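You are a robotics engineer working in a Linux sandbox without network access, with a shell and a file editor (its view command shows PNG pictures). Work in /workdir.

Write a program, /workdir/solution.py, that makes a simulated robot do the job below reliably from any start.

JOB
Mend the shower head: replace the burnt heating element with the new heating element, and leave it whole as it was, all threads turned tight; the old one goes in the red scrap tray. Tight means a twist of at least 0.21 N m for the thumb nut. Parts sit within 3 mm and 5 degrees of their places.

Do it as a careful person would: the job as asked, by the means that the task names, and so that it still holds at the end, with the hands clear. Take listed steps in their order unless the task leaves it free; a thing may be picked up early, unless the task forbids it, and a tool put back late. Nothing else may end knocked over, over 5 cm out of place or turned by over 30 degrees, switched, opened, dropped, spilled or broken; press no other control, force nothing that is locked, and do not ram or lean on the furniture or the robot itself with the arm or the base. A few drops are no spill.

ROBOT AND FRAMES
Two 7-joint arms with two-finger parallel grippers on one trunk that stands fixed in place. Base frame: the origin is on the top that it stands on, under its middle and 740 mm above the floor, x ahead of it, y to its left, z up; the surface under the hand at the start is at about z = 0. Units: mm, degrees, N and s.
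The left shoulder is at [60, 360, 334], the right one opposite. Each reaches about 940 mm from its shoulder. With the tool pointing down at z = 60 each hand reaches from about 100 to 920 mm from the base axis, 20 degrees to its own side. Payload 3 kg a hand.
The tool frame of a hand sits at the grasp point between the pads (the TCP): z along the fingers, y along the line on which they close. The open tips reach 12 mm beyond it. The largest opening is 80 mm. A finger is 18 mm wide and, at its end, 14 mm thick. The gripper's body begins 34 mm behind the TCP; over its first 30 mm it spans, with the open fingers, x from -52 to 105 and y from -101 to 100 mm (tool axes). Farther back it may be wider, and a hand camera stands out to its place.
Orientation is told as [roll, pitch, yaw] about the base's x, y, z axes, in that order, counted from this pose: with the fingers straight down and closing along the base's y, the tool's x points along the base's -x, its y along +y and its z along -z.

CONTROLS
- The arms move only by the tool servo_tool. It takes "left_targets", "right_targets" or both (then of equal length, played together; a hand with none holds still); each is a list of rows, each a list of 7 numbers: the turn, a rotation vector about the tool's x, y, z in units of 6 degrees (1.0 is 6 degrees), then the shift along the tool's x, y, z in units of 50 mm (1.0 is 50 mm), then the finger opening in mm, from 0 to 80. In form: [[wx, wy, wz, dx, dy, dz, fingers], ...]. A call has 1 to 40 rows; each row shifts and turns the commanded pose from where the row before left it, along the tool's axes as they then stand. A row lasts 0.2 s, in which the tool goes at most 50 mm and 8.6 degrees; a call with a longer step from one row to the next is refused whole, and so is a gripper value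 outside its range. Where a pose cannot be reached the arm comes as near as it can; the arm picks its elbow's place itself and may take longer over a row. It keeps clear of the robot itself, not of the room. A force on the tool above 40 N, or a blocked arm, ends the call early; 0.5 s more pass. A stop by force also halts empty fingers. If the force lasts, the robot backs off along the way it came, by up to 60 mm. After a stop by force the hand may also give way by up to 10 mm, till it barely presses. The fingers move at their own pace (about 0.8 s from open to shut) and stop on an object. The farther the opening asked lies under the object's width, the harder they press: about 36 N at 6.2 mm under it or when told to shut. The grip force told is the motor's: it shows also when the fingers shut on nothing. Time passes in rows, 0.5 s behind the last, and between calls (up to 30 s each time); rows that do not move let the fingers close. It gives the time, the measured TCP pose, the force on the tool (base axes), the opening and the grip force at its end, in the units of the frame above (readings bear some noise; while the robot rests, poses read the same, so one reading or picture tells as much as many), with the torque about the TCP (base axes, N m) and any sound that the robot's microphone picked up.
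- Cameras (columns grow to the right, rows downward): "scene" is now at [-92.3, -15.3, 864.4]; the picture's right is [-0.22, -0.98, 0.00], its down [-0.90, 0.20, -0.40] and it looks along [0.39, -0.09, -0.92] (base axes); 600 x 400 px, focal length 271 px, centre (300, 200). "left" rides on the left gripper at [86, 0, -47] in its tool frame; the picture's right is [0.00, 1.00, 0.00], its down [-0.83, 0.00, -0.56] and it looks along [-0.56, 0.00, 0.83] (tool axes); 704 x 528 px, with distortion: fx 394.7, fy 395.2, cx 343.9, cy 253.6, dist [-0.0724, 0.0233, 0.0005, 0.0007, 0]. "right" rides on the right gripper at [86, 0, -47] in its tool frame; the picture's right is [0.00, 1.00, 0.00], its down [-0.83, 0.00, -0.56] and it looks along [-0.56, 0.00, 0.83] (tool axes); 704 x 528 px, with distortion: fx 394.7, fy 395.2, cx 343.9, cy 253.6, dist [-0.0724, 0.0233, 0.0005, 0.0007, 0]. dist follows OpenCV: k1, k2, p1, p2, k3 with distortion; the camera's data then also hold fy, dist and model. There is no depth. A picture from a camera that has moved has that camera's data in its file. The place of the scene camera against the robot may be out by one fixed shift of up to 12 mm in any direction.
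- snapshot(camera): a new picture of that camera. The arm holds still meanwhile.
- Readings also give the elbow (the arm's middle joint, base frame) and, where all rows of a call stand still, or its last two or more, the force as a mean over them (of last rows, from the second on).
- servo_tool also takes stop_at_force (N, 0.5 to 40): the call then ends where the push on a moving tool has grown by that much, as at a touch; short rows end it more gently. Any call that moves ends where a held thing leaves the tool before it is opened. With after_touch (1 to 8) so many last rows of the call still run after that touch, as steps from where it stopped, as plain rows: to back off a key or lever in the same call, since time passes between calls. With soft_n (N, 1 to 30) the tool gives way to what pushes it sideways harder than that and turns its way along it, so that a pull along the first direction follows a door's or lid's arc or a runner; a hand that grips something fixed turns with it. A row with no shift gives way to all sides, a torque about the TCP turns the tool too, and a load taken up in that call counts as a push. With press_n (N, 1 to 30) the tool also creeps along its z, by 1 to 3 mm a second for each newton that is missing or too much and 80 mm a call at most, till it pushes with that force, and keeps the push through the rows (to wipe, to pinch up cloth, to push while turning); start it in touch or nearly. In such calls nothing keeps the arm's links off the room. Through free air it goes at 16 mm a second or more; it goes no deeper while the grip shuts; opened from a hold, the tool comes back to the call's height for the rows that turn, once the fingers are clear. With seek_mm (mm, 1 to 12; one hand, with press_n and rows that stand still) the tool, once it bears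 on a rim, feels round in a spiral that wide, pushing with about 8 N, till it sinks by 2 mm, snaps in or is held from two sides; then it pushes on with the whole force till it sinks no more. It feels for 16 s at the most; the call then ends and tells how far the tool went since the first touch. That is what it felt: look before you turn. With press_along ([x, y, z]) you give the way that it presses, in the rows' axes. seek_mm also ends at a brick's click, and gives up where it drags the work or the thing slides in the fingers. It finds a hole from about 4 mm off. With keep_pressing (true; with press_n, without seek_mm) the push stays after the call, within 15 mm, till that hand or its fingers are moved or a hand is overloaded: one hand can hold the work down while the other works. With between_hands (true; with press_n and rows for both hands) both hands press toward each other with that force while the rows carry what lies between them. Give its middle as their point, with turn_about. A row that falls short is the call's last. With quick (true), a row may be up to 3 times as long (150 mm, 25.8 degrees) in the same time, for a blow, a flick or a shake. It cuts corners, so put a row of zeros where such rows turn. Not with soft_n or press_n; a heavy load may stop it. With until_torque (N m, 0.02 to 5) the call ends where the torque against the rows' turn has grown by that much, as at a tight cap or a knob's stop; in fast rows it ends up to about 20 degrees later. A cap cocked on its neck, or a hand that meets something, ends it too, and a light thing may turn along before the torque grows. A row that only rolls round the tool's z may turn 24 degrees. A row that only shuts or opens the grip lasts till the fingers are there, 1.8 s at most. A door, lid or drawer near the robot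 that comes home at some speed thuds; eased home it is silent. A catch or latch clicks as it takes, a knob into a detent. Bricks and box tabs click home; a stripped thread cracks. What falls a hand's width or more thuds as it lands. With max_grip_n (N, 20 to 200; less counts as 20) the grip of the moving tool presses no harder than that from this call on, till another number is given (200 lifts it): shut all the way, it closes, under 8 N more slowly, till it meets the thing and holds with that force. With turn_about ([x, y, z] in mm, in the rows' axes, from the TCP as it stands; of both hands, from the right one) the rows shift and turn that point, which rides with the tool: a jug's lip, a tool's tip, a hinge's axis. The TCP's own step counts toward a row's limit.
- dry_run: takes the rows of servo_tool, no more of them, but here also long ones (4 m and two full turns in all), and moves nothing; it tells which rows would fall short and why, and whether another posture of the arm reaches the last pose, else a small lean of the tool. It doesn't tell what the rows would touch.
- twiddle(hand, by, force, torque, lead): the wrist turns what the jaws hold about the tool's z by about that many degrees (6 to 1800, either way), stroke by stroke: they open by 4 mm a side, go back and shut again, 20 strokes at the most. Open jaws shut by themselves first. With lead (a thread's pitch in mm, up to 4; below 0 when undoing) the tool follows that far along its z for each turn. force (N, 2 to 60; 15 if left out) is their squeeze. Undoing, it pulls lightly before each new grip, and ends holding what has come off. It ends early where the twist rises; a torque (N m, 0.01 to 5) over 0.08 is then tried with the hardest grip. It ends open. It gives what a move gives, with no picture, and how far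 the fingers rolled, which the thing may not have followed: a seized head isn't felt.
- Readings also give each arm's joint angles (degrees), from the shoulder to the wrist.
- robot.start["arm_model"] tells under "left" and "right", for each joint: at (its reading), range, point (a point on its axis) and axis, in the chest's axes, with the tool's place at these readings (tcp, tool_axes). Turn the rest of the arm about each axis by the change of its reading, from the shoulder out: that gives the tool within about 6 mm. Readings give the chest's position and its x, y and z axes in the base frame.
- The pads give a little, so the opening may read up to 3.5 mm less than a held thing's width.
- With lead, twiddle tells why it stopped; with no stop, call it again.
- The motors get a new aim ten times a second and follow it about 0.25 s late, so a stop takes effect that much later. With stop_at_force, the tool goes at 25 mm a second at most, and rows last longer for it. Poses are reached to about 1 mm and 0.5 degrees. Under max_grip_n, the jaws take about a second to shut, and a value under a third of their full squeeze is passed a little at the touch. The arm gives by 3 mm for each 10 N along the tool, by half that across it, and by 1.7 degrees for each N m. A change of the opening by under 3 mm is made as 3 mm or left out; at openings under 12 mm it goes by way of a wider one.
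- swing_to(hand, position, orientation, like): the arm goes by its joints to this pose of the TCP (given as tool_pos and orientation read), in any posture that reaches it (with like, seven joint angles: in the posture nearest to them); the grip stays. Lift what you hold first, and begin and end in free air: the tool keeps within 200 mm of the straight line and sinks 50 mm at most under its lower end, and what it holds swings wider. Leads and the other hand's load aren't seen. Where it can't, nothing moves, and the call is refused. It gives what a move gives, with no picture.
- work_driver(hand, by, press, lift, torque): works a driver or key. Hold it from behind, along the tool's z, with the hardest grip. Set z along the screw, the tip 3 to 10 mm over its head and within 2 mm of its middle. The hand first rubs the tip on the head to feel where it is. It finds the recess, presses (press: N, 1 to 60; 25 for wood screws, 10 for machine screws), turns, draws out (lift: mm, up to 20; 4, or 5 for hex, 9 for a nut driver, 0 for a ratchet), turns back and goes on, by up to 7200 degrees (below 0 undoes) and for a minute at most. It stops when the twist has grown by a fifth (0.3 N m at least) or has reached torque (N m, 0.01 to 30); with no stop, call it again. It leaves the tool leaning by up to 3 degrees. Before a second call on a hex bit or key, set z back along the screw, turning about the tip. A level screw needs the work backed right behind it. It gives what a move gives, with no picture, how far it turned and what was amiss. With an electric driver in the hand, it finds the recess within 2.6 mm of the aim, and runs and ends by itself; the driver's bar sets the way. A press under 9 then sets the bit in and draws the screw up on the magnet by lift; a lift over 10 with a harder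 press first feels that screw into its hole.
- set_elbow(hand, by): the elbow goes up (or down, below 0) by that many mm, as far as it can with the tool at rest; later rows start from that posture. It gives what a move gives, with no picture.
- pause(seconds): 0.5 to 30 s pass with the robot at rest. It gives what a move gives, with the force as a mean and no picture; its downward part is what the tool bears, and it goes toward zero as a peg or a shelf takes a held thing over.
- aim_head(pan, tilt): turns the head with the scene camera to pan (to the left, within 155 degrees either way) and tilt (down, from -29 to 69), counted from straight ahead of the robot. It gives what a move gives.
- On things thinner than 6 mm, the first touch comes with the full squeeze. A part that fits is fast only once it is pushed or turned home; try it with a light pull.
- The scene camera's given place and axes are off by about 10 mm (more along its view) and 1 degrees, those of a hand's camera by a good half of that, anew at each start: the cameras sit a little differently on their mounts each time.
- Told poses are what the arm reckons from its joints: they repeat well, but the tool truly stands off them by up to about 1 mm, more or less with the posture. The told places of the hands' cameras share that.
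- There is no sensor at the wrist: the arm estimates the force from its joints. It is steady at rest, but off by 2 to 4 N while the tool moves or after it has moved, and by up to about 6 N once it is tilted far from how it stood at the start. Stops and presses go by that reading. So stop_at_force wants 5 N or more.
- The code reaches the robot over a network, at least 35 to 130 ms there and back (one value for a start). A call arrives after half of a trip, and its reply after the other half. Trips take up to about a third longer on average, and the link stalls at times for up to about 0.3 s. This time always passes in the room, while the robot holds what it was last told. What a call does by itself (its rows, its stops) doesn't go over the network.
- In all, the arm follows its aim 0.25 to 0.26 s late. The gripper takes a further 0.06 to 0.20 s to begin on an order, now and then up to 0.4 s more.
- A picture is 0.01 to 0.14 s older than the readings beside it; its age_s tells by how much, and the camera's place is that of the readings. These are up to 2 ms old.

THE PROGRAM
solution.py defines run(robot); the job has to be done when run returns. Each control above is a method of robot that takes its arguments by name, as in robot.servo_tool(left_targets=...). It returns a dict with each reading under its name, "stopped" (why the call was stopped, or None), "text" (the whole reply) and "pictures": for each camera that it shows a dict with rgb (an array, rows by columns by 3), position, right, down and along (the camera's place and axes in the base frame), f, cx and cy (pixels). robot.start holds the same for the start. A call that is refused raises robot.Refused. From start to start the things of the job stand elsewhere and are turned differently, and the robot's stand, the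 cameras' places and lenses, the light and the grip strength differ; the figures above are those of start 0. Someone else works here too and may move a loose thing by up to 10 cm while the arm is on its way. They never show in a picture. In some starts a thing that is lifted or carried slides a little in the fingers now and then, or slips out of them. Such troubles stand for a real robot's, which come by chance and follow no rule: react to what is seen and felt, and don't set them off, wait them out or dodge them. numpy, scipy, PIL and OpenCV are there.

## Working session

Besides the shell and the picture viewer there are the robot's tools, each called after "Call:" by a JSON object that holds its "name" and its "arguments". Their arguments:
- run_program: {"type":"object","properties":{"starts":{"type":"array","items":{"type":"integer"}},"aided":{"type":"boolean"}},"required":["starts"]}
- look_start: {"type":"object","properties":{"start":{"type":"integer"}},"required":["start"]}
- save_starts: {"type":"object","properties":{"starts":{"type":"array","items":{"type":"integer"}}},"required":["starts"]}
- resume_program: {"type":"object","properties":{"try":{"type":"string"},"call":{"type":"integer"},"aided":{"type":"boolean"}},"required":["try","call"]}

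Start 0 reads:
clock: 0.0
left_tool_pos: [458.7, 259.9, 429.0]
left_orientation: [0.0, 0.0, 0.0]
left_wrist_force: [0.2, 0.2, -0.4]
left_ft_torque: [-0.02, 0.03, 0.01]
left_finger_gap: 80.0
left_grasp_force: 0.0
left_joint angles: [8.5, -27.0, 4.7, 131.5, 2.2, 75.4, 12.1]
left_elbow: [-10.1, 364.2, 653.1]
right_tool_pos: [486.8, -226.0, 442.9]
right_orientation: [0.0, 0.0, 0.0]
right_wrist_force: [0.0, 0.2, 0.2]
right_ft_torque: [-0.02, -0.01, 0.0]
right_finger_gap: 80.0
right_grasp_force: 0.0
right_joint angles: [6.0, -20.8, 9.8, 123.9, 3.5, 76.7, 14.4]
right_elbow: [21.9, -350.0, 657.8]
chest position: [0.0, 0.1, 334.1]
chest axes: [[1.0, 0.0, 0.0], [0.0, 1.0, 0.0], [0.0, 0.0, 1.0]]
head pan, tilt: [-12.7, 66.6]
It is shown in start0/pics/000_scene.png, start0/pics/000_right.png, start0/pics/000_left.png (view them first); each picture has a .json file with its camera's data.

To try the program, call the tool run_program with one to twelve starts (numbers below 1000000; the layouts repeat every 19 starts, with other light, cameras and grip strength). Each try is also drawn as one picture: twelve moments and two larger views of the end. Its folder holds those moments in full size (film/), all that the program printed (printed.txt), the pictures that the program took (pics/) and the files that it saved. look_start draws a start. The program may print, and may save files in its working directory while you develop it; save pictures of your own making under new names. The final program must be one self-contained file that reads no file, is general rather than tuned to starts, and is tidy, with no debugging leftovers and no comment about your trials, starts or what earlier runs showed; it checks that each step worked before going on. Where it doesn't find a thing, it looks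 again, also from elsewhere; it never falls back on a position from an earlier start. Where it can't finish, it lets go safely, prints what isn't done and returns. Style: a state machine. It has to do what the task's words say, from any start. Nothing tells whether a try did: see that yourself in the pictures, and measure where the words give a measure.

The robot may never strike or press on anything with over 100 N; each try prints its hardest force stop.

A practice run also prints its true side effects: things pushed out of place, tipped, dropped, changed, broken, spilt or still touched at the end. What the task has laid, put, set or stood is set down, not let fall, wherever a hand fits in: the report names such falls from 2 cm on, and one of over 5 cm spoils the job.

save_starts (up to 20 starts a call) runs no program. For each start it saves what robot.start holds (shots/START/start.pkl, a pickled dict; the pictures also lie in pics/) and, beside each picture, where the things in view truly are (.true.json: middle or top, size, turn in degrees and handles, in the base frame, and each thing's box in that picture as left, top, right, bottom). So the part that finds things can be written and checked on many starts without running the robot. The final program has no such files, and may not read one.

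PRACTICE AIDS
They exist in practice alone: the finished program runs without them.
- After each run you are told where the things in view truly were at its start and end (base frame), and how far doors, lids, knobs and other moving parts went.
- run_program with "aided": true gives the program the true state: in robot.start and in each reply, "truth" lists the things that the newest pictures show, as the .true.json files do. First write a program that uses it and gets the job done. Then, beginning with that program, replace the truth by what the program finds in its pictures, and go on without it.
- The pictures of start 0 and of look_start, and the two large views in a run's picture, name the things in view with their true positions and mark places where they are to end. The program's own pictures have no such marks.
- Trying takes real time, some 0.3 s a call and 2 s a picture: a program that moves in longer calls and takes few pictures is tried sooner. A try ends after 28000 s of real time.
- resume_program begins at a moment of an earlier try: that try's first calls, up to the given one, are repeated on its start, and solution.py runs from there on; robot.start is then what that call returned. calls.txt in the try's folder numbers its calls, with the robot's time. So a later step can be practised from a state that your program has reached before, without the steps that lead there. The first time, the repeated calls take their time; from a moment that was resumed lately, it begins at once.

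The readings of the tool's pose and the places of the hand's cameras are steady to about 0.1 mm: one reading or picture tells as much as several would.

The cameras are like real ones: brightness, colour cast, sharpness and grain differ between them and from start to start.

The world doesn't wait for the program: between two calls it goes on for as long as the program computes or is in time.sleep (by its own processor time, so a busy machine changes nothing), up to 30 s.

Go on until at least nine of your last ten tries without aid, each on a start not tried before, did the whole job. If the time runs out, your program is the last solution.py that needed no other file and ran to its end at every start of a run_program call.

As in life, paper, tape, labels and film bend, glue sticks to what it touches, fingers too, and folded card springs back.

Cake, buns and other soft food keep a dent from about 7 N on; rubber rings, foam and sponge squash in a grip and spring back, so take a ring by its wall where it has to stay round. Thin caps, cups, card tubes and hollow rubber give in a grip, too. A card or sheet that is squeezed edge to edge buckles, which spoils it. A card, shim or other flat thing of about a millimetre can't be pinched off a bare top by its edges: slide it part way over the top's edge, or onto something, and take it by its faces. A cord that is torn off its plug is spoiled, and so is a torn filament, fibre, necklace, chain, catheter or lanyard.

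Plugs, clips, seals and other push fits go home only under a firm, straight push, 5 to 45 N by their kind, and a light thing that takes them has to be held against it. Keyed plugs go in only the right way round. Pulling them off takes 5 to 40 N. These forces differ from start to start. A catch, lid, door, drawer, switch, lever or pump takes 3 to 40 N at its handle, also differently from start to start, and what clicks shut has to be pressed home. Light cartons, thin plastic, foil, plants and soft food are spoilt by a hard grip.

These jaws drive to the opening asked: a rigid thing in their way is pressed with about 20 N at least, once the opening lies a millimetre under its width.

```bash
cd /workdir; ls -laR . | head -50; nproc; free -g; python3 -c "import cv2, numpy, scipy; print(cv2.__version__, numpy.__version__, scipy.__version__)"; python3 --version
```

```text
.:
total 16
drwxr-xr-x  4 agent agent 4096 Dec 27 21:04 .
drwxr-xr-x 22 root  root  4096 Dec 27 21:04 ..
drwxr-xr-x  2 agent agent 4096 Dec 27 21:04 pics
drwxr-xr-x  3 agent agent 4096 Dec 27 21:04 start0

./pics:
total 8
drwxr-xr-x 2 agent agent 4096 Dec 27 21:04 .
drwxr-xr-x 4 agent agent 4096 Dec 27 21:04 ..

./start0:
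total 12
drwxr-xr-x 3 agent agent 4096 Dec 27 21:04 .
drwxr-xr-x 4 agent agent 4096 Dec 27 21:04 ..
drwxr-xr-x 2 agent agent 4096 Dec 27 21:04 pics

./start0/pics:
total 1316
drwxr-xr-x 2 agent agent   4096 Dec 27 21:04 .
drwxr-xr-x 3 agent agent   4096 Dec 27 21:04 ..
-rw-r--r-- 1 agent agent    269 Jan  1  1970 000_left.json
-rw-r--r-- 1 agent agent 444625 Jan  1  1970 000_left.png
-rw-r--r-- 1 agent agent    271 Jan  1  1970 000_right.json
-rw-r--r-- 1 agent agent 519349 Jan  1  1970 000_right.png
-rw-r--r-- 1 agent agent    195 Jan  1  1970 000_scene.json
-rw-r--r-- 1 agent agent 356783 Jan  1  1970 000_scene.png
2
               total        used        free      shared  buff/cache   available
Mem:               3           0           3           0           0           3
Swap:              0           0           0
4.12.0 2.3.5 1.16.1
Python 3.13.15
```

View /workdir/start0/pics/000_scene.png

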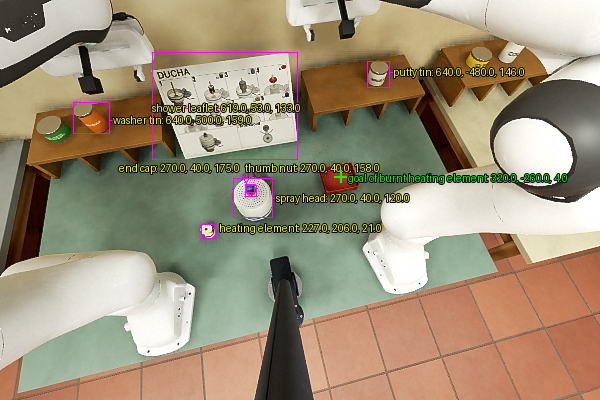

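View /workdir/start0/pics/000_right.png

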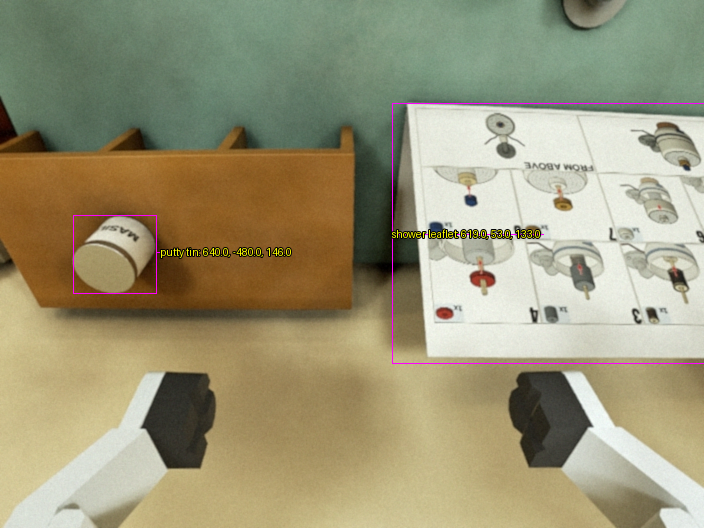

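View /workdir/start0/pics/000_left.png

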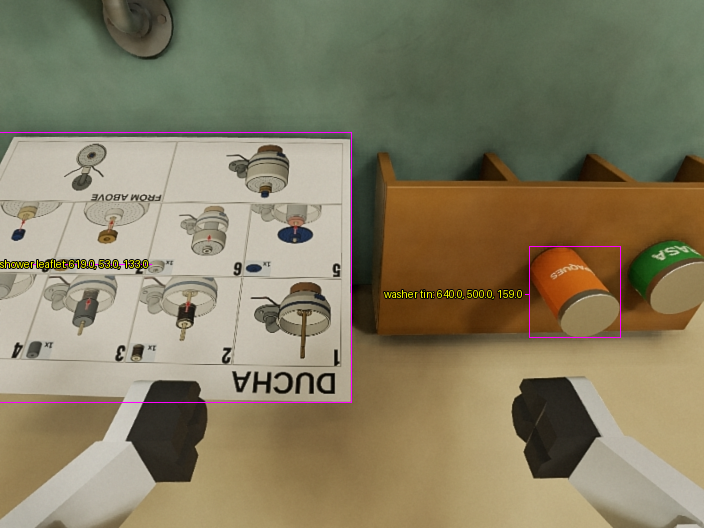

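Call:
{"name": "save_starts", "arguments": {"starts": [0,1,2,3,4,5,6,7,8,9,10,11,12,13,14,15,16,17,18]}}

```text
shots/0: start.pkl, pics/000_scene.true.json, pics/000_right.true.json, pics/000_left.true.json
shots/1: start.pkl, pics/000_scene.true.json, pics/000_right.true.json, pics/000_left.true.json
shots/2: start.pkl, pics/000_scene.true.json, pics/000_right.true.json, pics/000_left.true.json
shots/3: start.pkl, pics/000_scene.true.json, pics/000_right.true.json, pics/000_left.true.json
shots/4: start.pkl, pics/000_scene.true.json, pics/000_right.true.json, pics/000_left.true.json
shots/5: start.pkl, pics/000_scene.true.json, pics/000_right.true.json, pics/000_left.true.json
shots/6: start.pkl, pics/000_scene.true.json, pics/000_right.true.json, pics/000_left.true.json
shots/7: start.pkl, pics/000_scene.true.json, pics/000_right.true.json, pics/000_left.true.json
shots/8: start.pkl, pics/000_scene.true.json, pics/000_right.true.json, pics/000_left.true.json
shots/9: start.pkl, pics/000_scene.true.json, pics/000_right.true.json, pics/000_left.true.json
shots/10: start.pkl, pics/000_scene.true.json, pics/000_right.true.json, pics/000_left.true.json
shots/11: start.pkl, pics/000_scene.true.json, pics/000_right.true.json, pics/000_left.true.json
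shots/12: start.pkl, pics/000_scene.true.json, pics/000_right.true.json, pics/000_left.true.json
shots/13: start.pkl, pics/000_scene.true.json, pics/000_right.true.json, pics/000_left.true.json
shots/14: start.pkl, pics/000_scene.true.json, pics/000_right.true.json, pics/000_left.true.json
shots/15: start.pkl, pics/000_scene.true.json, pics/000_right.true.json, pics/000_left.true.json
shots/16: start.pkl, pics/000_scene.true.json, pics/000_right.true.json, pics/000_left.true.json
shots/17: start.pkl, pics/000_scene.true.json, pics/000_right.true.json, pics/000_left.true.json
shots/18: start.pkl, pics/000_scene.true.json, pics/000_right.true.json, pics/000_left.true.json
```

```bash
cd /workdir; cat start0/pics/*.json; ls -R shots | head -40
```

```text
{"position": [372.1, 259.5, 476.9], "right": [-0.0017, 1.0, 0.0012], "down": [0.8262, 0.0008, 0.5633], "along": [0.5633, 0.002, -0.8262], "f": 394.7, "cx": 343.9, "cy": 253.6, "fy": 395.2, "dist": [-0.0724, 0.0233, 0.0005, 0.0007, 0], "model": "radial", "age_s": 0.044}{"position": [399.9, -226.3, 490.1], "right": [-0.0003, 1.0, 0.0002], "down": [0.8263, 0.0001, 0.5634], "along": [0.5634, 0.0004, -0.8263], "f": 394.7, "cx": 343.9, "cy": 253.6, "fy": 395.2, "dist": [-0.0724, 0.0233, 0.0005, 0.0007, 0], "model": "radial", "age_s": 0.052}{"position": [-92.3, -15.3, 864.4], "right": [-0.2196, -0.9756, 0.0], "down": [-0.8956, 0.2016, -0.3965], "along": [0.3868, -0.0871, -0.918], "f": 271.0, "cx": 300.0, "cy": 200.0, "age_s": 0.044}shots:
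0
1
10
11
12
13
14
15
16
17
18
2
3
4
5
6
7
8
9

shots/0:
pics
start.pkl

shots/0/pics:
000_left.json
000_left.png
000_left.true.json
000_right.json
000_right.png
000_right.true.json
000_scene.json
000_scene.png
000_scene.true.json

shots/1:
pics
start.pkl
```

```bash
cd /workdir; cat shots/0/pics/000_scene.true.json; echo; python3 -c "
import pickle
d=pickle.load(open('shots/0/start.pkl','rb'))
for k,v in d.items():
    if k=='pictures':
        for c,p in v.items(): print(c,{a:(b if a!='rgb' else b.shape) for a,b in p.items()})
    else: print(k,':',v)
"
python3 -c "
import json
for s in range(19):
    t=json.load(open(f'/workdir/shots/{s}/pics/000_scene.true.json'))
    print(s, str(t)[:100])
"
```

```text
{"time_s": 0.0, "things": [{"name": "heating element", "centre": [227.0, 206.0, 21.0], "size": [35.0, 35.0, 42.0], "yaw": -1.0, "tilt": 0, "foot_top_z": [0.0, 42.0], "box": [201, 224, 215, 238]}, {"name": "spray head", "centre": [270.0, 40.0, 120.0], "size": [112.0, 112.0, 64.0], "yaw": -90.0, "tilt": 0, "foot_top_z": [88.0, 152.0], "box": [233, 178, 272, 217]}, {"name": "thumb nut", "centre": [270.0, 40.0, 158.0], "size": [32.0, 32.0, 12.0], "yaw": -90.0, "tilt": 0, "foot_top_z": [152.0, 164.0], "box": [245, 185, 256, 196]}, {"name": "end cap", "centre": [270.0, 40.0, 175.0], "size": [20.0, 20.0, 18.0], "yaw": -90.0, "tilt": 0, "foot_top_z": [166.0, 184.0], "box": [246, 184, 254, 192]}, {"name": "scrap", "top": [320.0, -260.0, 4.0], "size": [114.0, 94.0], "yaw": -90.0}, {"name": "washer tin", "centre": [640.0, 500.0, 159.0], "size": [58.0, 58.0, 85.0], "yaw": -90.0, "tilt": 0, "foot_top_z": [116.0, 201.0], "box": [73, 102, 109, 133]}, {"name": "putty tin", "centre": [640.0, -480.0, 146.0], "size": [64.0, 64.0, 60.0], "yaw": -90.0, "tilt": 0, "foot_top_z": [116.0,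 176.0], "box": [367, 61, 389, 87]}, {"name": "shower leaflet", "centre": [619.0, 53.0, 133.0], "size": [420.0, 193.0, 265.0], "yaw": -91.0, "tilt": 0, "foot_top_z": [0.0, 265.0], "box": [152, 52, 297, 159]}]}
stopped : None
text : clock: 0.0
left_tool_pos: [458.7, 259.9, 429.0]
left_orientation: [0.0, 0.0, 0.0]
left_wrist_force: [0.2, 0.2, -0.4]
left_ft_torque: [-0.02, 0.03, 0.01]
left_finger_gap: 80.0
left_grasp_force: 0.0
left_joint angles: [8.5, -27.0, 4.7, 131.5, 2.2, 75.4, 12.1]
left_elbow: [-10.1, 364.2, 653.1]
right_tool_pos: [486.8, -226.0, 442.9]
right_orientation: [0.0, 0.0, 0.0]
right_wrist_force: [0.0, 0.2, 0.2]
right_ft_torque: [-0.02, -0.01, 0.0]
right_finger_gap: 80.0
right_grasp_force: 0.0
right_joint angles: [6.0, -20.8, 9.8, 123.9, 3.5, 76.7, 14.4]
right_elbow: [21.9, -350.0, 657.8]
chest position: [0.0, 0.1, 334.1]
chest axes: [[1.0, 0.0, 0.0], [0.0, 1.0, 0.0], [0.0, 0.0, 1.0]]
head pan, tilt: [-12.7, 66.6]
clock : 0.0
left_tool_pos : [458.7, 259.9, 429.0]
left_orientation : [0.0, 0.0, 0.0]
left_wrist_force : [0.2, 0.2, -0.4]
left_ft_torque : [-0.02, 0.03, 0.01]
left_finger_gap : 80.0
left_grasp_force : 0.0
left_joint angles : [8.5, -27.0, 4.7, 131.5, 2.2, 75.4, 12.1]
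left_elbow : [-10.1, 364.2, 653.1]
right_tool_pos : [486.8, -226.0, 442.9]
right_orientation : [0.0, 0.0, 0.0]
right_wrist_force : [0.0, 0.2, 0.2]
right_ft_torque : [-0.02, -0.01, 0.0]
right_finger_gap : 80.0
right_grasp_force : 0.0
right_joint angles : [6.0, -20.8, 9.8, 123.9, 3.5, 76.7, 14.4]
right_elbow : [21.9, -350.0, 657.8]
chest position : [0.0, 0.1, 334.1]
chest axes : [[1.0, 0.0, 0.0], [0.0, 1.0, 0.0], [0.0, 0.0, 1.0]]
head pan, tilt : [-12.7, 66.6]
scene {'position': array([-92.3, -15.3, 864.4]), 'right': array([-0.2196, -0.9756,  0.    ]), 'down': array([-0.8956,  0.2016, -0.3965]), 'along': array([ 0.3868, -0.0871, -0.918 ]), 'f': 271.0, 'cx': 300.0, 'cy': 200.0, 'age_s': 0.044, 'rgb': (400, 600, 3)}
right {'position': array([ 399.9, -226.3,  490.1]), 'right': array([-3.e-04,  1.e+00,  2.e-04]), 'down': array([8.263e-01, 1.000e-04, 5.634e-01]), 'along': array([ 5.634e-01,  4.000e-04, -8.263e-01]), 'f': 394.7, 'cx': 343.9, 'cy': 253.6, 'fy': 395.2, 'dist': array([-0.0724,  0.0233,  0.0005,  0.0007,  0.    ]), 'model': 'radial', 'age_s': 0.052, 'rgb': (528, 704, 3)}
left {'position': array([372.1, 259.5, 476.9]), 'right': array([-0.0017,  1.    ,  0.0012]), 'down': array([8.262e-01, 8.000e-04, 5.633e-01]), 'along': array([ 0.5633,  0.002 , -0.8262]), 'f': 394.7, 'cx': 343.9, 'cy': 253.6, 'fy': 395.2, 'dist': array([-0.0724,  0.0233,  0.0005,  0.0007,  0.    ]), 'model': 'radial', 'age_s': 0.044, 'rgb': (528, 704, 3)}
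arm_model : {'left': {'at': [8.46, -26.99, 4.71, 131.5, 2.2, 75.42, 12.14], 'range': [[-164.0, 164.0], [-99.0, 99.0], [-164.0, 164.0], [6.0, 174.0], [-164.0, 164.0], [-33.0, 179.0], [-209.0, 119.0]], 'point': [[60.0, 360.0, 0.0], [60.0, 360.0, 0.0], [-81.8, 381.1, 281.6], [-10.4, 363.6, 318.9], [372.6, 278.2, 302.0], [372.6, 278.2, 302.0], [458.7, 259.8, 195.0]], 'axis': [[0.0, 0.0, -1.0], [0.1472, 0.9891, 0.0], [0.4488, -0.0668, -0.8911], [0.2191, 0.975, 0.0373], [-0.9463, 0.203, 0.2518], [0.2098, 0.9777, 0.0002], [0.0, -0.0002, 1.0]], 'slides': [False, False, False, False, False, False, False], 'tcp': [458.7, 259.8, 95.0], 'tool_axes': [[-1.0, -0.0005, 0.0], [-0.0005, 1.0, 0.0002], [0.0, 0.0002, -1.0]]}, 'right': {'at': [6.03, -20.82, 9.76, 123.89, 3.51, 76.67, 14.4], 'range': [[-164.0, 164.0], [-99.0, 99.0], [-164.0, 164.0], [6.0, 174.0], [-164.0, 164.0], [-33.0, 179.0], [-209.0, 119.0]], 'point': [[60.0, -360.0, 0.0], [60.0, -360.0, 0.0], [-51.7, -371.8, 295.4], [22.4, -349.9, 324.3], [401.6, -247.7, 315.9], [401.6, -247.7, 315.9], [486.9, -225.9, 208.9]], 'axis': [[0.0, 0.0, 1.0], [-0.1051, 0.9945, 0.0], [-0.3534, -0.0374, 0.9347], [-0.2611, 0.9634, -0.0602], [0.9427, 0.2411, -0.2305], [-0.2479, 0.9688, -0.0006], [0.0003, -0.0006, -1.0]], 'slides': [False, False, False, False, False, False, False], 'tcp': [486.9, -226.0, 108.9], 'tool_axes': [[-1.0, 0.0008, -0.0003], [0.0008, 1.0, -0.0006], [0.0003, -0.0006, -1.0]]}}
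0 {'time_s': 0.0, 'things': [{'name': 'heating element', 'centre': [227.0, 206.0, 21.0], 'size': [35.0
1 {'time_s': 0.0, 'things': [{'name': 'heating element', 'centre': [209.0, 197.0, 21.0], 'size': [35.0
2 {'time_s': 0.0, 'things': [{'name': 'heating element', 'centre': [328.0, 359.0, 21.0], 'size': [35.0
3 {'time_s': 0.0, 'things': [{'name': 'heating element', 'centre': [384.0, 307.0, 21.0], 'size': [35.0
4 {'time_s': 0.0, 'things': [{'name': 'heating element', 'centre': [170.0, 170.0, 21.0], 'size': [35.0
5 {'time_s': 0.0, 'things': [{'name': 'heating element', 'centre': [302.0, 185.0, 21.0], 'size': [35.0
6 {'time_s': 0.0, 'things': [{'name': 'heating element', 'centre': [250.0, -211.0, 21.0], 'size': [35.
7 {'time_s': 0.0, 'things': [{'name': 'heating element', 'centre': [84.0, 168.0, 21.0], 'size': [35.0,
8 {'time_s': 0.0, 'things': [{'name': 'heating element', 'centre': [428.0, 202.0, 21.0], 'size': [35.0
9 {'time_s': 0.0, 'things': [{'name': 'heating element', 'centre': [319.0, 299.0, 21.0], 'size': [35.0
10 {'time_s': 0.0, 'things': [{'name': 'heating element', 'centre': [333.0, 197.0, 21.0], 'size': [35.0
11 {'time_s': 0.0, 'things': [{'name': 'heating element', 'centre': [84.0, 156.0, 21.0], 'size': [35.0,
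12 {'time_s': 0.0, 'things': [{'name': 'heating element', 'centre': [96.0, 147.0, 21.0], 'size': [35.0,
13 {'time_s': 0.0, 'things': [{'name': 'heating element', 'centre': [384.0, 290.0, 21.0], 'size': [35.0
14 {'time_s': 0.0, 'things': [{'name': 'heating element', 'centre': [144.0, -50.0, 21.0], 'size': [35.0
15 {'time_s': 0.0, 'things': [{'name': 'heating element', 'centre': [137.0, 157.0, 21.0], 'size': [35.0
16 {'time_s': 0.0, 'things': [{'name': 'heating element', 'centre': [296.0, 148.0, 21.0], 'size': [35.0
17 {'time_s': 0.0, 'things': [{'name': 'heating element', 'centre': [190.0, 199.0, 21.0], 'size': [35.0
18 {'time_s': 0.0, 'things': [{'name': 'heating element', 'centre': [205.0, 195.0, 21.0], 'size': [35.0
```

```bash
cd /workdir; mkdir -p view; python3 -c "
import cv2, numpy as np
ims=[cv2.imread(f'shots/{s}/pics/000_scene.png') for s in range(19)]
for s,im in enumerate(ims): cv2.putText(im,str(s),(10,390),0,1,(255,255,0),2)
ims.append(np.zeros_like(ims[0]))
for k,(a,b) in enumerate([(0,9),(9,18)]):
    m=np.vstack([np.hstack(ims[a+3*r:a+3*r+3]) for r in range(3)])
    cv2.imwrite(f'view/scenes{k}.png',m)
"
```

```text
(no output)
```

View /workdir/view/scenes0.png

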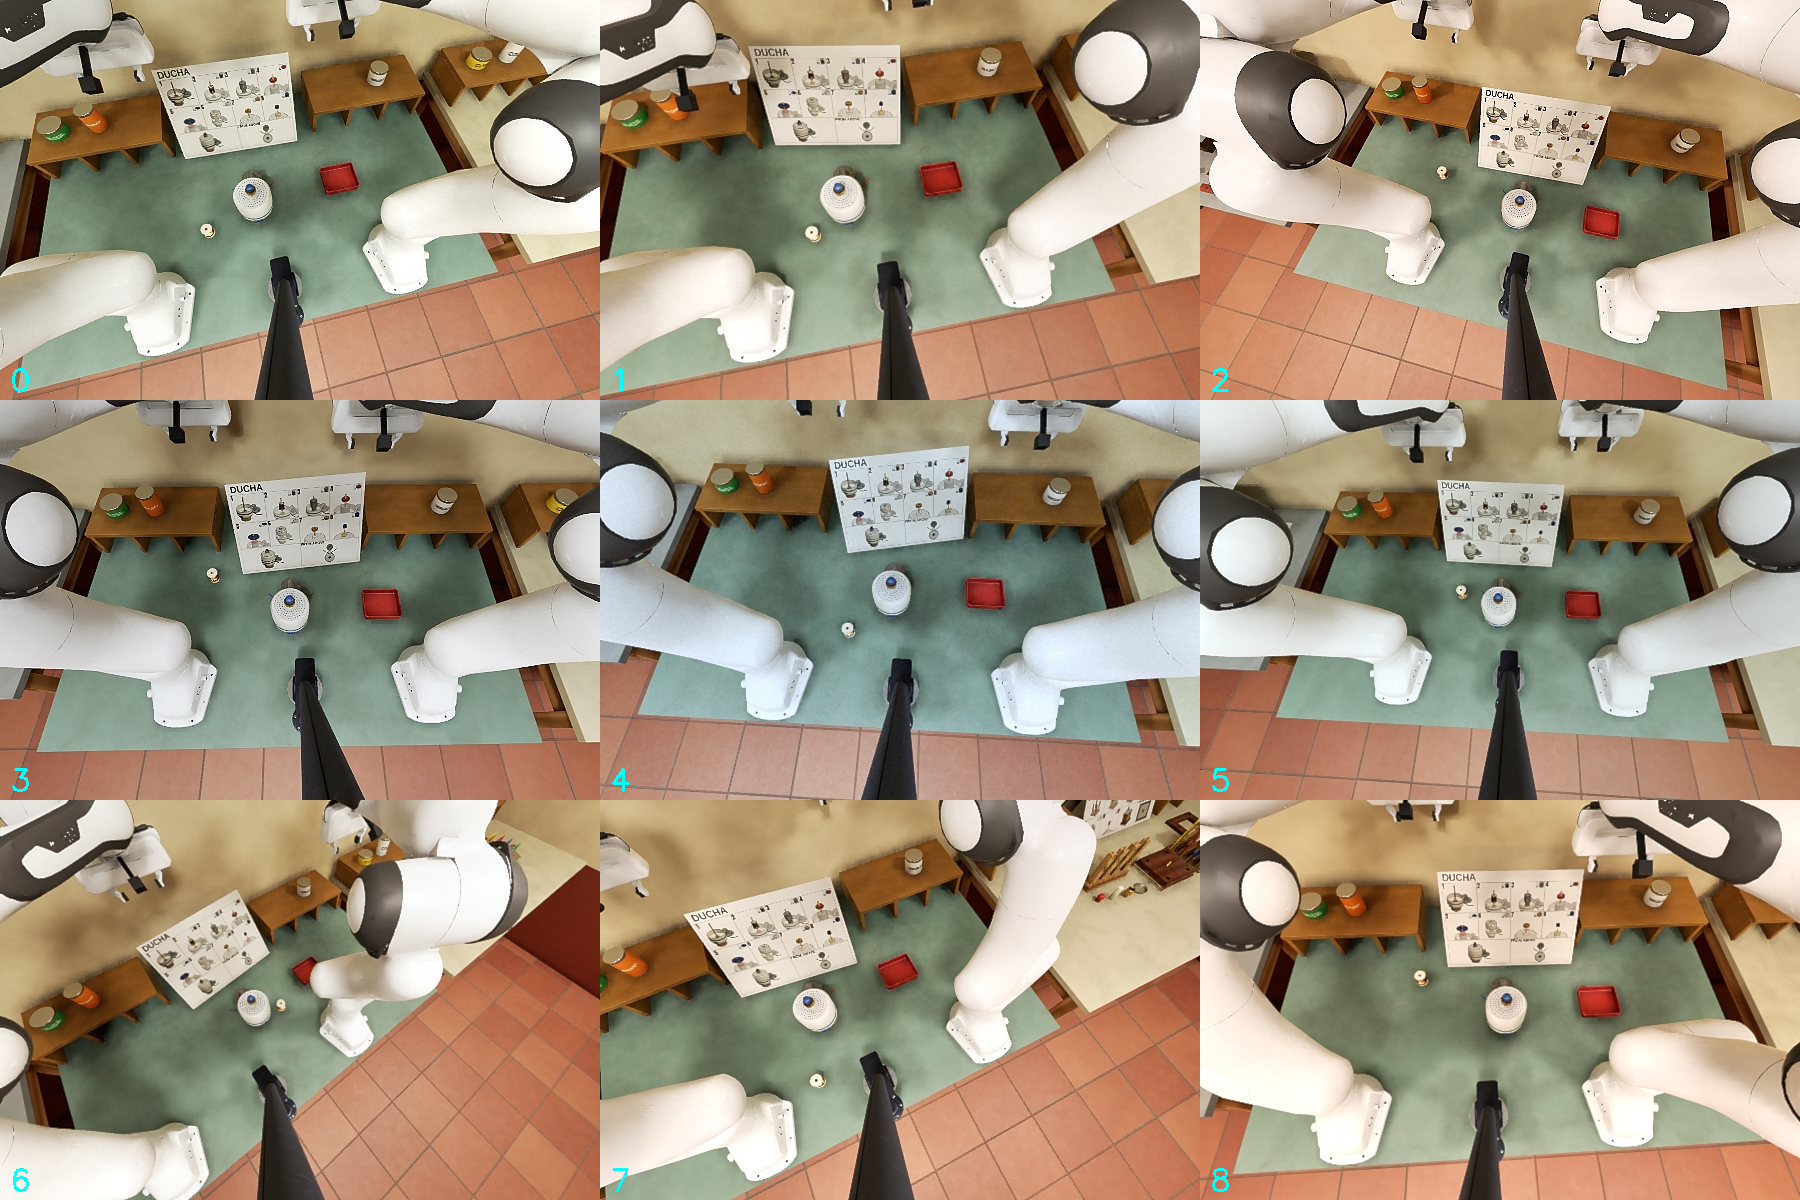

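View /workdir/view/scenes1.png

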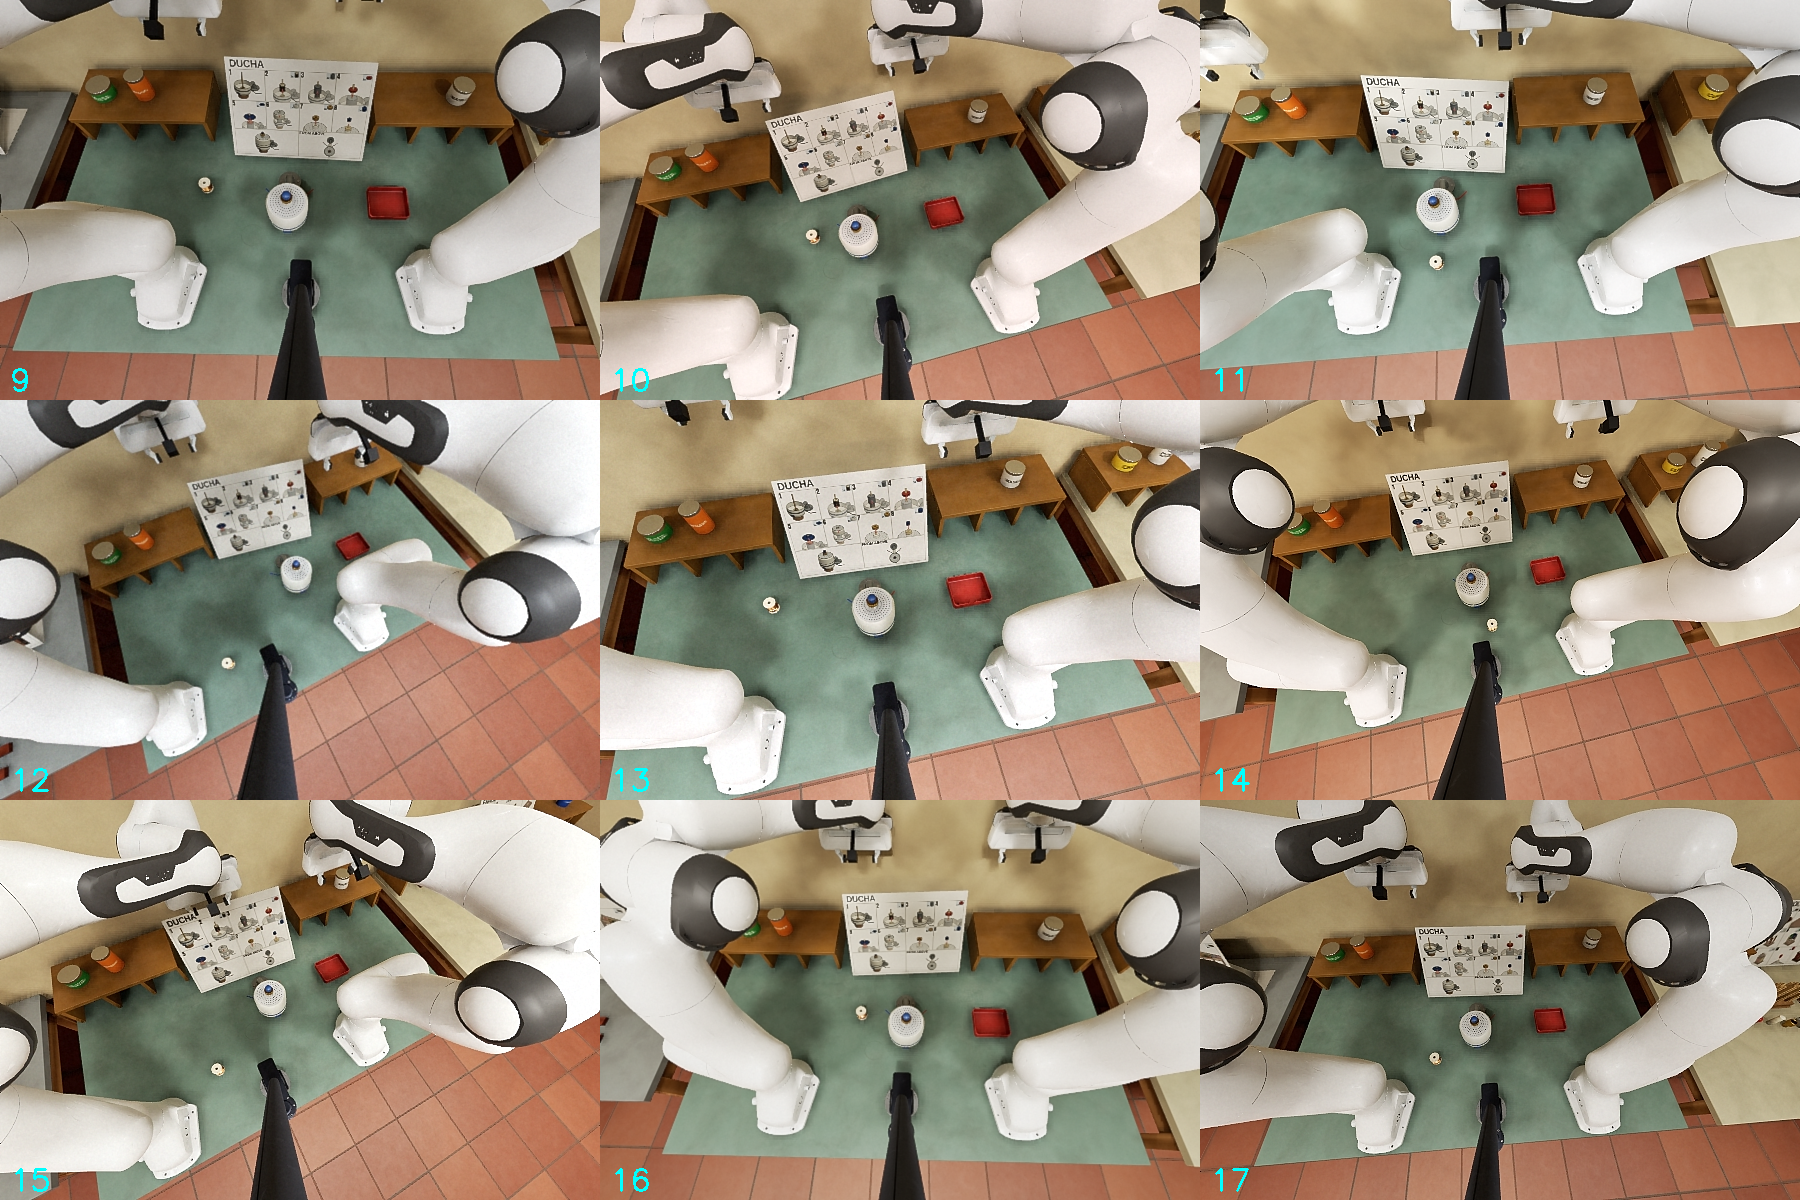

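```bash
cd /workdir; python3 -c "
import json,pickle
for s in range(19):
    t=json.load(open(f'/workdir/shots/{s}/pics/000_scene.true.json'))
    d=pickle.load(open(f'shots/{s}/start.pkl','rb'))
    print(s, d['left_tool_pos'], d['right_tool_pos'], d['head pan, tilt'], d['chest position'], d['pictures']['scene']['position'])
    print('   ', '; '.join(f\"{x['name'][:9]} {[int(v) for v in x.get('centre',x.get('top'))]} {[int(v) for v in x['size']] if s==0 or 'tin' not in x['name'] and 'leaf' not in x['name'] else ''} {int(x['yaw'])}\" for x in t['things'] if 'tin'!=x['name'][-3:]))
"
```

```text
0 [458.7, 259.9, 429.0] [486.8, -226.0, 442.9] [-12.7, 66.6] [0.0, 0.1, 334.1] [-92.3 -15.3 864.4]
    heating e [227, 206, 21] [35, 35, 42] -1; spray hea [270, 40, 120] [112, 112, 64] -90; thumb nut [270, 40, 158] [32, 32, 12] -90; end cap [270, 40, 175] [20, 20, 18] -90; scrap [320, -260, 4] [114, 94] -90; shower le [619, 53, 133] [420, 193, 265] -91
1 [451.5, 308.9, 359.3] [582.3, -148.2, 412.8] [-10.4, 67.3] [-0.1, -0.1, 333.9] [-92.9 -12.3 863.7]
    heating e [209, 197, 21]  29; spray hea [270, 90, 120] [112, 112, 64] -90; thumb nut [270, 90, 158] [32, 32, 12] -90; end cap [270, 90, 175] [20, 20, 18] -90; scrap [320, -210, 4] [114, 94] -90; shower le [610, 81, 133]  -100
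2 [536.4, 351.8, 426.8] [581.5, -120.4, 379.1] [14.0, 66.4] [0.0, 0.0, 334.0] [-92.3  16.9 864.7]
    heating e [328, 359, 21]  -144; spray hea [220, 40, 120] [112, 112, 64] -90; thumb nut [220, 40, 158] [32, 32, 12] -90; end cap [220, 40, 175] [20, 20, 18] -90; scrap [270, -260, 4] [114, 94] -90; shower le [501, 31, 133]  -88
3 [562.8, 268.5, 405.6] [527.1, -165.3, 409.5] [-0.9, 65.9] [-0.1, -0.1, 334.0] [-89.5  -1.2 865.3]
    heating e [384, 307, 21]  61; spray hea [220, 40, 120] [112, 112, 64] -90; thumb nut [220, 40, 158] [32, 32, 12] -90; end cap [220, 40, 175] [20, 20, 18] -90; scrap [270, -260, 4] [114, 94] -90; shower le [517, 11, 133]  -84
4 [578.5, 217.2, 430.0] [575.0, -278.8, 370.7] [2.3, 65.7] [0.2, 0.1, 334.0] [-89.1   2.9 865.6]
    heating e [170, 170, 21]  4; spray hea [270, 40, 120] [112, 112, 64] -90; thumb nut [270, 40, 158] [32, 32, 12] -90; end cap [270, 40, 175] [20, 20, 18] -90; scrap [320, -260, 4] [114, 94] -90; shower le [596, 24, 133]  -79; red scrap [320, -260, 14] [120, 100, 28] -90
5 [529.4, 229.8, 403.3] [596.8, -209.3, 387.1] [2.5, 66.8] [-0.1, 0.0, 333.9] [-90.9   3.1 864.3]
    heating e [302, 185, 21]  -169; spray hea [220, 40, 120] [112, 112, 64] -90; thumb nut [220, 40, 158] [32, 32, 12] -90; end cap [220, 40, 175] [20, 20, 18] -90; scrap [270, -260, 4] [114, 94] -90; shower le [537, 51, 133]  -92
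6 [561.2, -17.4, 461.3] [381.1, -585.6, 466.8] [-37.5, 63.9] [0.1, 0.1, 334.0] [-101.2  -45.1  867.9]
    heating e [250, -211, 21]  -38; spray hea [270, -110, 120] [112, 112, 64] -90; thumb nut [270, -110, 158] [32, 32, 12] -90; end cap [270, -110, 175] [20, 20, 18] -90; scrap [320, -410, 4] [114, 94] -90; shower le [585, -109, 133]  -83
7 [568.1, 353.3, 400.7] [654.3, -210.8, 423.5] [-26.9, 68.8] [-0.1, 0.0, 334.0] [-101.4  -29.7  861.9]
    heating e [84, 168, 21]  29; spray hea [270, 90, 120] [112, 112, 64] -90; thumb nut [270, 90, 158] [32, 32, 12] -90; end cap [270, 90, 175] [20, 20, 18] -90; scrap [320, -210, 4] [114, 94] -90; shower le [543, 102, 133]  -97
8 [668.5, 145.6, 401.3] [428.2, -286.1, 440.9] [-2.7, 63.3] [0.1, -0.1, 333.9] [-85.1  -3.5 868.6]
    heating e [428, 202, 21]  119; spray hea [270, -60, 120] [112, 112, 64] -90; thumb nut [270, -60, 158] [32, 32, 12] -90; end cap [270, -60, 175] [20, 20, 18] -90; scrap [320, -360, 4] [114, 94] -90; shower le [573, -92, 133]  -91
9 [472.7, 259.6, 436.5] [621.4, -128.3, 412.5] [0.9, 66.8] [-0.1, 0.0, 333.9] [-91.    1.1 864.2]
    heating e [319, 299, 21]  25; spray hea [220, 40, 120] [112, 112, 64] -90; thumb nut [220, 40, 158] [32, 32, 12] -90; end cap [220, 40, 175] [20, 20, 18] -90; scrap [270, -260, 4] [114, 94] -90; shower le [529, 11, 133]  -92
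10 [540.3, 239.5, 393.4] [589.7, -191.8, 403.3] [-13.1, 60.6] [-0.0, 0.1, 334.0] [-82.8 -17.9 872.3]
    heating e [333, 197, 21]  -104; spray hea [270, 40, 120] [112, 112, 64] -90; thumb nut [270, 40, 158] [32, 32, 12] -90; end cap [270, 40, 175] [20, 20, 18] -90; scrap [320, -260, 4] [114, 94] -90; shower le [608, 37, 133]  -84
11 [428.7, 510.8, 419.4] [481.8, -56.8, 433.3] [-5.3, 66.3] [-0.0, -0.0, 333.9] [-90.4  -6.4 864.8]
    heating e [84, 156, 21]  -111; spray hea [220, 140, 120] [112, 112, 64] -90; thumb nut [220, 140, 158] [32, 32, 12] -90; end cap [220, 140, 175] [20, 20, 18] -90; scrap [270, -160, 4] [114, 94] -90; shower le [501, 130, 133]  -97
12 [588.1, -8.8, 428.9] [357.8, -399.2, 431.4] [-27.9, 68.4] [0.1, -0.1, 333.8] [-101.3  -31.   862.4]
    heating e [96, 147, 21]  -9; spray hea [270, -210, 120] [112, 112, 64] -90; thumb nut [270, -210, 158] [32, 32, 12] -90; end cap [270, -210, 175] [20, 20, 18] -90; scrap [320, -510, 4] [114, 94] -90; shower le [590, -189, 133]  -100; red scrap [320, -510, 14] [120, 100, 28] -90
13 [621.7, 268.9, 452.6] [504.0, -279.1, 380.0] [-11.2, 63.1] [-0.0, -0.2, 333.9] [-86.2 -14.5 868.9]
    heating e [384, 290, 21]  -13; spray hea [270, -10, 120] [112, 112, 64] -90; thumb nut [270, -10, 158] [32, 32, 12] -90; end cap [270, -10, 175] [20, 20, 18] -90; scrap [320, -310, 4] [114, 94] -90; shower le [560, -9, 133]  -92; red scrap [320, -310, 14] [120, 100, 28] -90
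14 [666.6, 119.2, 399.9] [502.6, -395.0, 427.3] [-13.7, 67.0] [0.0, -0.1, 334.0] [-93.3 -16.3 864. ]
    heating e [144, -50, 21]  17; spray hea [270, -10, 120] [112, 112, 64] -90; thumb nut [270, -10, 158] [32, 32, 12] -90; end cap [270, -10, 175] [20, 20, 18] -90; scrap [320, -310, 4] [114, 94] -90; shower le [598, -4, 133]  -93
15 [482.5, -49.0, 371.0] [368.0, -388.1, 434.9] [-27.2, 64.7] [0.0, 0.0, 333.9] [-95.3 -33.1 866.8]
    heating e [137, 157, 21]  -158; spray hea [270, -110, 120] [112, 112, 64] -90; thumb nut [270, -110, 158] [32, 32, 12] -90; end cap [270, -110, 175] [20, 20, 18] -90; scrap [320, -410, 4] [114, 94] -90; shower le [549, -91, 133]  -93; red scrap [320, -410, 14] [120, 100, 28] -90
16 [657.9, 142.0, 363.8] [606.3, -316.7, 404.8] [0.9, 62.7] [0.0, 0.1, 334.1] [-84.2   1.1 869.4]
    heating e [296, 148, 21]  115; spray hea [220, -10, 120] [112, 112, 64] -90; thumb nut [220, -10, 158] [32, 32, 12] -90; end cap [220, -10, 175] [20, 20, 18] -90; scrap [270, -310, 4] [114, 94] -90; shower le [575, -4, 133]  -86
17 [549.7, 234.2, 454.4] [627.0, -191.8, 369.3] [-4.3, 60.2] [0.0, 0.1, 334.1] [-80.4  -5.9 872.7]
    heating e [190, 199, 21]  161; spray hea [270, 40, 120] [112, 112, 64] -90; thumb nut [270, 40, 158] [32, 32, 12] -90; end cap [270, 40, 175] [20, 20, 18] -90; scrap [320, -260, 4] [114, 94] -90; shower le [563, 42, 133]  -92
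18 [601.1, 156.1, 366.6] [470.7, -214.7, 462.2] [-8.6, 65.7] [0.1, -0.1, 334.1] [-89.8 -10.7 865.6]
    heating e [205, 195, 21]  -19; spray hea [270, -10, 120] [112, 112, 64] -90; thumb nut [270, -10, 158] [32, 32, 12] -90; end cap [270, -10, 175] [20, 20, 18] -90; scrap [320, -310, 4] [114, 94] -90; shower le [556, 8, 133]  -85
```

```bash
mkdir -p /workdir/dev; cd /workdir; cat > dev/base.py <<'EOF'
import math, pickle
import numpy as np, cv2
from scipy.spatial.transform import Rotation as Rot

R0 = np.diag([-1.0, 1.0, -1.0])
def rpy(r=0, p=0, y=0):
    return Rot.from_euler('xyz', [r, p, y], degrees=True).as_matrix() @ R0

class B:
    def __init__(s, robot):
        s.r = robot; s.last = robot.start; s.n = 0
        s.grip = {h: robot.start[h + '_finger_gap'] for h in ('left', 'right')}
        s.truth = {}
        s.upd(robot.start)
    def upd(s, rep):
        if 'left_tool_pos' in rep: s.last = rep
        t = rep.get('truth')
        if t:
            if isinstance(t, dict): t = t.get('things', t)
            try:
                for x in t: s.truth[x['name']] = x
            except Exception as e: print('truth?', t)
        return rep
    def pos(s, h): return np.array(s.last[h + '_tool_pos'], float)
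    def rot(s, h): return rpy(*s.last[h + '_orientation'])
    def rows(s, h, p, R=None, g=None, step=45, turn=8, p0=None, Ra=None):
        p0 = s.pos(h) if p0 is None else p0; Ra = s.rot(h) if Ra is None else Ra
        R = Ra if R is None else R
        g = s.grip[h] if g is None else g
        rv = Rot.from_matrix(Ra.T @ R).as_rotvec(degrees=True)
        d = np.array(p, float) - p0
        n = max(1, math.ceil(np.linalg.norm(d) / step), math.ceil(np.linalg.norm(rv) / turn))
        out = []
        for i in range(n):
            Ri = Ra @ Rot.from_rotvec(rv * i / n, degrees=True).as_matrix()
            out.append([*(rv / n / 6), *(Ri.T @ d / n / 50), g])
        return [[float(v) for v in r] for r in out]
    def servo(s, h, rows, **k):
        s.grip[h] = rows[-1][6]
        for i in range(0, len(rows), 40):
            rep = s.upd(s.r.servo_tool(**{h + '_targets': rows[i:i + 40]}, **k))
            if rep['stopped']: break
        return rep
    def move(s, h, p, R=None, g=None, step=45, turn=8, **k):
        rep = s.servo(h, s.rows(h, p, R, g, step, turn), **k)
        s.show(h, 'move->%s' % np.round(p, 1), rep)
        return rep
    def fingers(s, h, g, n=1, **k):
        rep = s.servo(h, [[0, 0, 0, 0, 0, 0, g]] * n, **k)
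        s.show(h, 'fingers %s' % g, rep)
        return rep
    def show(s, h, tag, rep):
        print(tag, '| t', rep['clock'], 'p', rep[h + '_tool_pos'], 'o', rep[h + '_orientation'], 'F', rep[h + '_wrist_force'], 'T', rep[h + '_ft_torque'],
              'gap', rep[h + '_finger_gap'], 'gf', rep[h + '_grasp_force'], 'q', rep[h + '_joint angles'], 'STOP' if rep['stopped'] else '', rep['stopped'] or '')
        extra = [l for l in rep['text'].split('\n') if not l.startswith(('left_', 'right_', 'clock', 'chest', 'head pan'))]
        if extra: print('    ', ' / '.join(extra))
    def snap(s, cam, tag=''):
        rep = s.upd(s.r.snapshot(camera=cam))
        pic = rep['pictures'][cam]
        s.n += 1
        name = 'my%02d_%s_%s' % (s.n, cam, tag)
        pickle.dump(dict(pic=pic, truth=rep.get('truth'), rd={k: v for k, v in s.last.items() if k not in ('pictures', 'text')}), open(name + '.pkl', 'wb'))
        return pic
    def tr(s, *names):
        for n, x in s.truth.items():
            if not names or any(a in n for a in names): print('   TRUE', {k: v for k, v in x.items() if k != 'box'})

CAM_P = np.array([86., 0, -47]); CAM_A = np.array([-0.5633, 0, 0.8262])
def look_pose(target, dist, R):
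    """TCP for which the hand camera looks at target from dist with the tool turned R."""
    return np.array(target, float) - R @ (CAM_A * dist + CAM_P)
EOF
cat > dev/e1.py <<'EOF'
def run(robot):
    b = B(robot)
    print(robot.start.get('truth'))
    print([a for a in dir(robot) if not a.startswith('_')])
    H = np.array([270., 40, 0])
    # leaflet
    b.move('right', [450, -350, 450])
    R = rpy(0, -25, 0)
    for y in (150, -40):
        b.move('left', look_pose([615, y, 170], 230, R), R)
        rep = b.r.snapshot(camera='left'); print(rep.keys()); print(rep['text'])
        b.snap('left', 'leaf')
    b.move('left', [400, 100, 400], rpy())
    b.move('left', look_pose(H + [0, 0, 170], 200, rpy()), rpy())
    b.snap('left', 'head')
    b.move('left', [330, 250, 330], rpy(0, 0, -90))
    R = rpy(0, -30, -90)
    b.move('left', look_pose(H + [0, 0, 130], 230, R), R)
    b.snap('left', 'side')
    b.move('left', [300, 280, 300], rpy(0, 0, 0))
    b.move('left', look_pose([227, 206, 21], 170, rpy()), rpy())
    b.snap('left', 'el')
    b.tr()
EOF
cat dev/base.py dev/e1.py > solution.py
```

```text
(no output)
```

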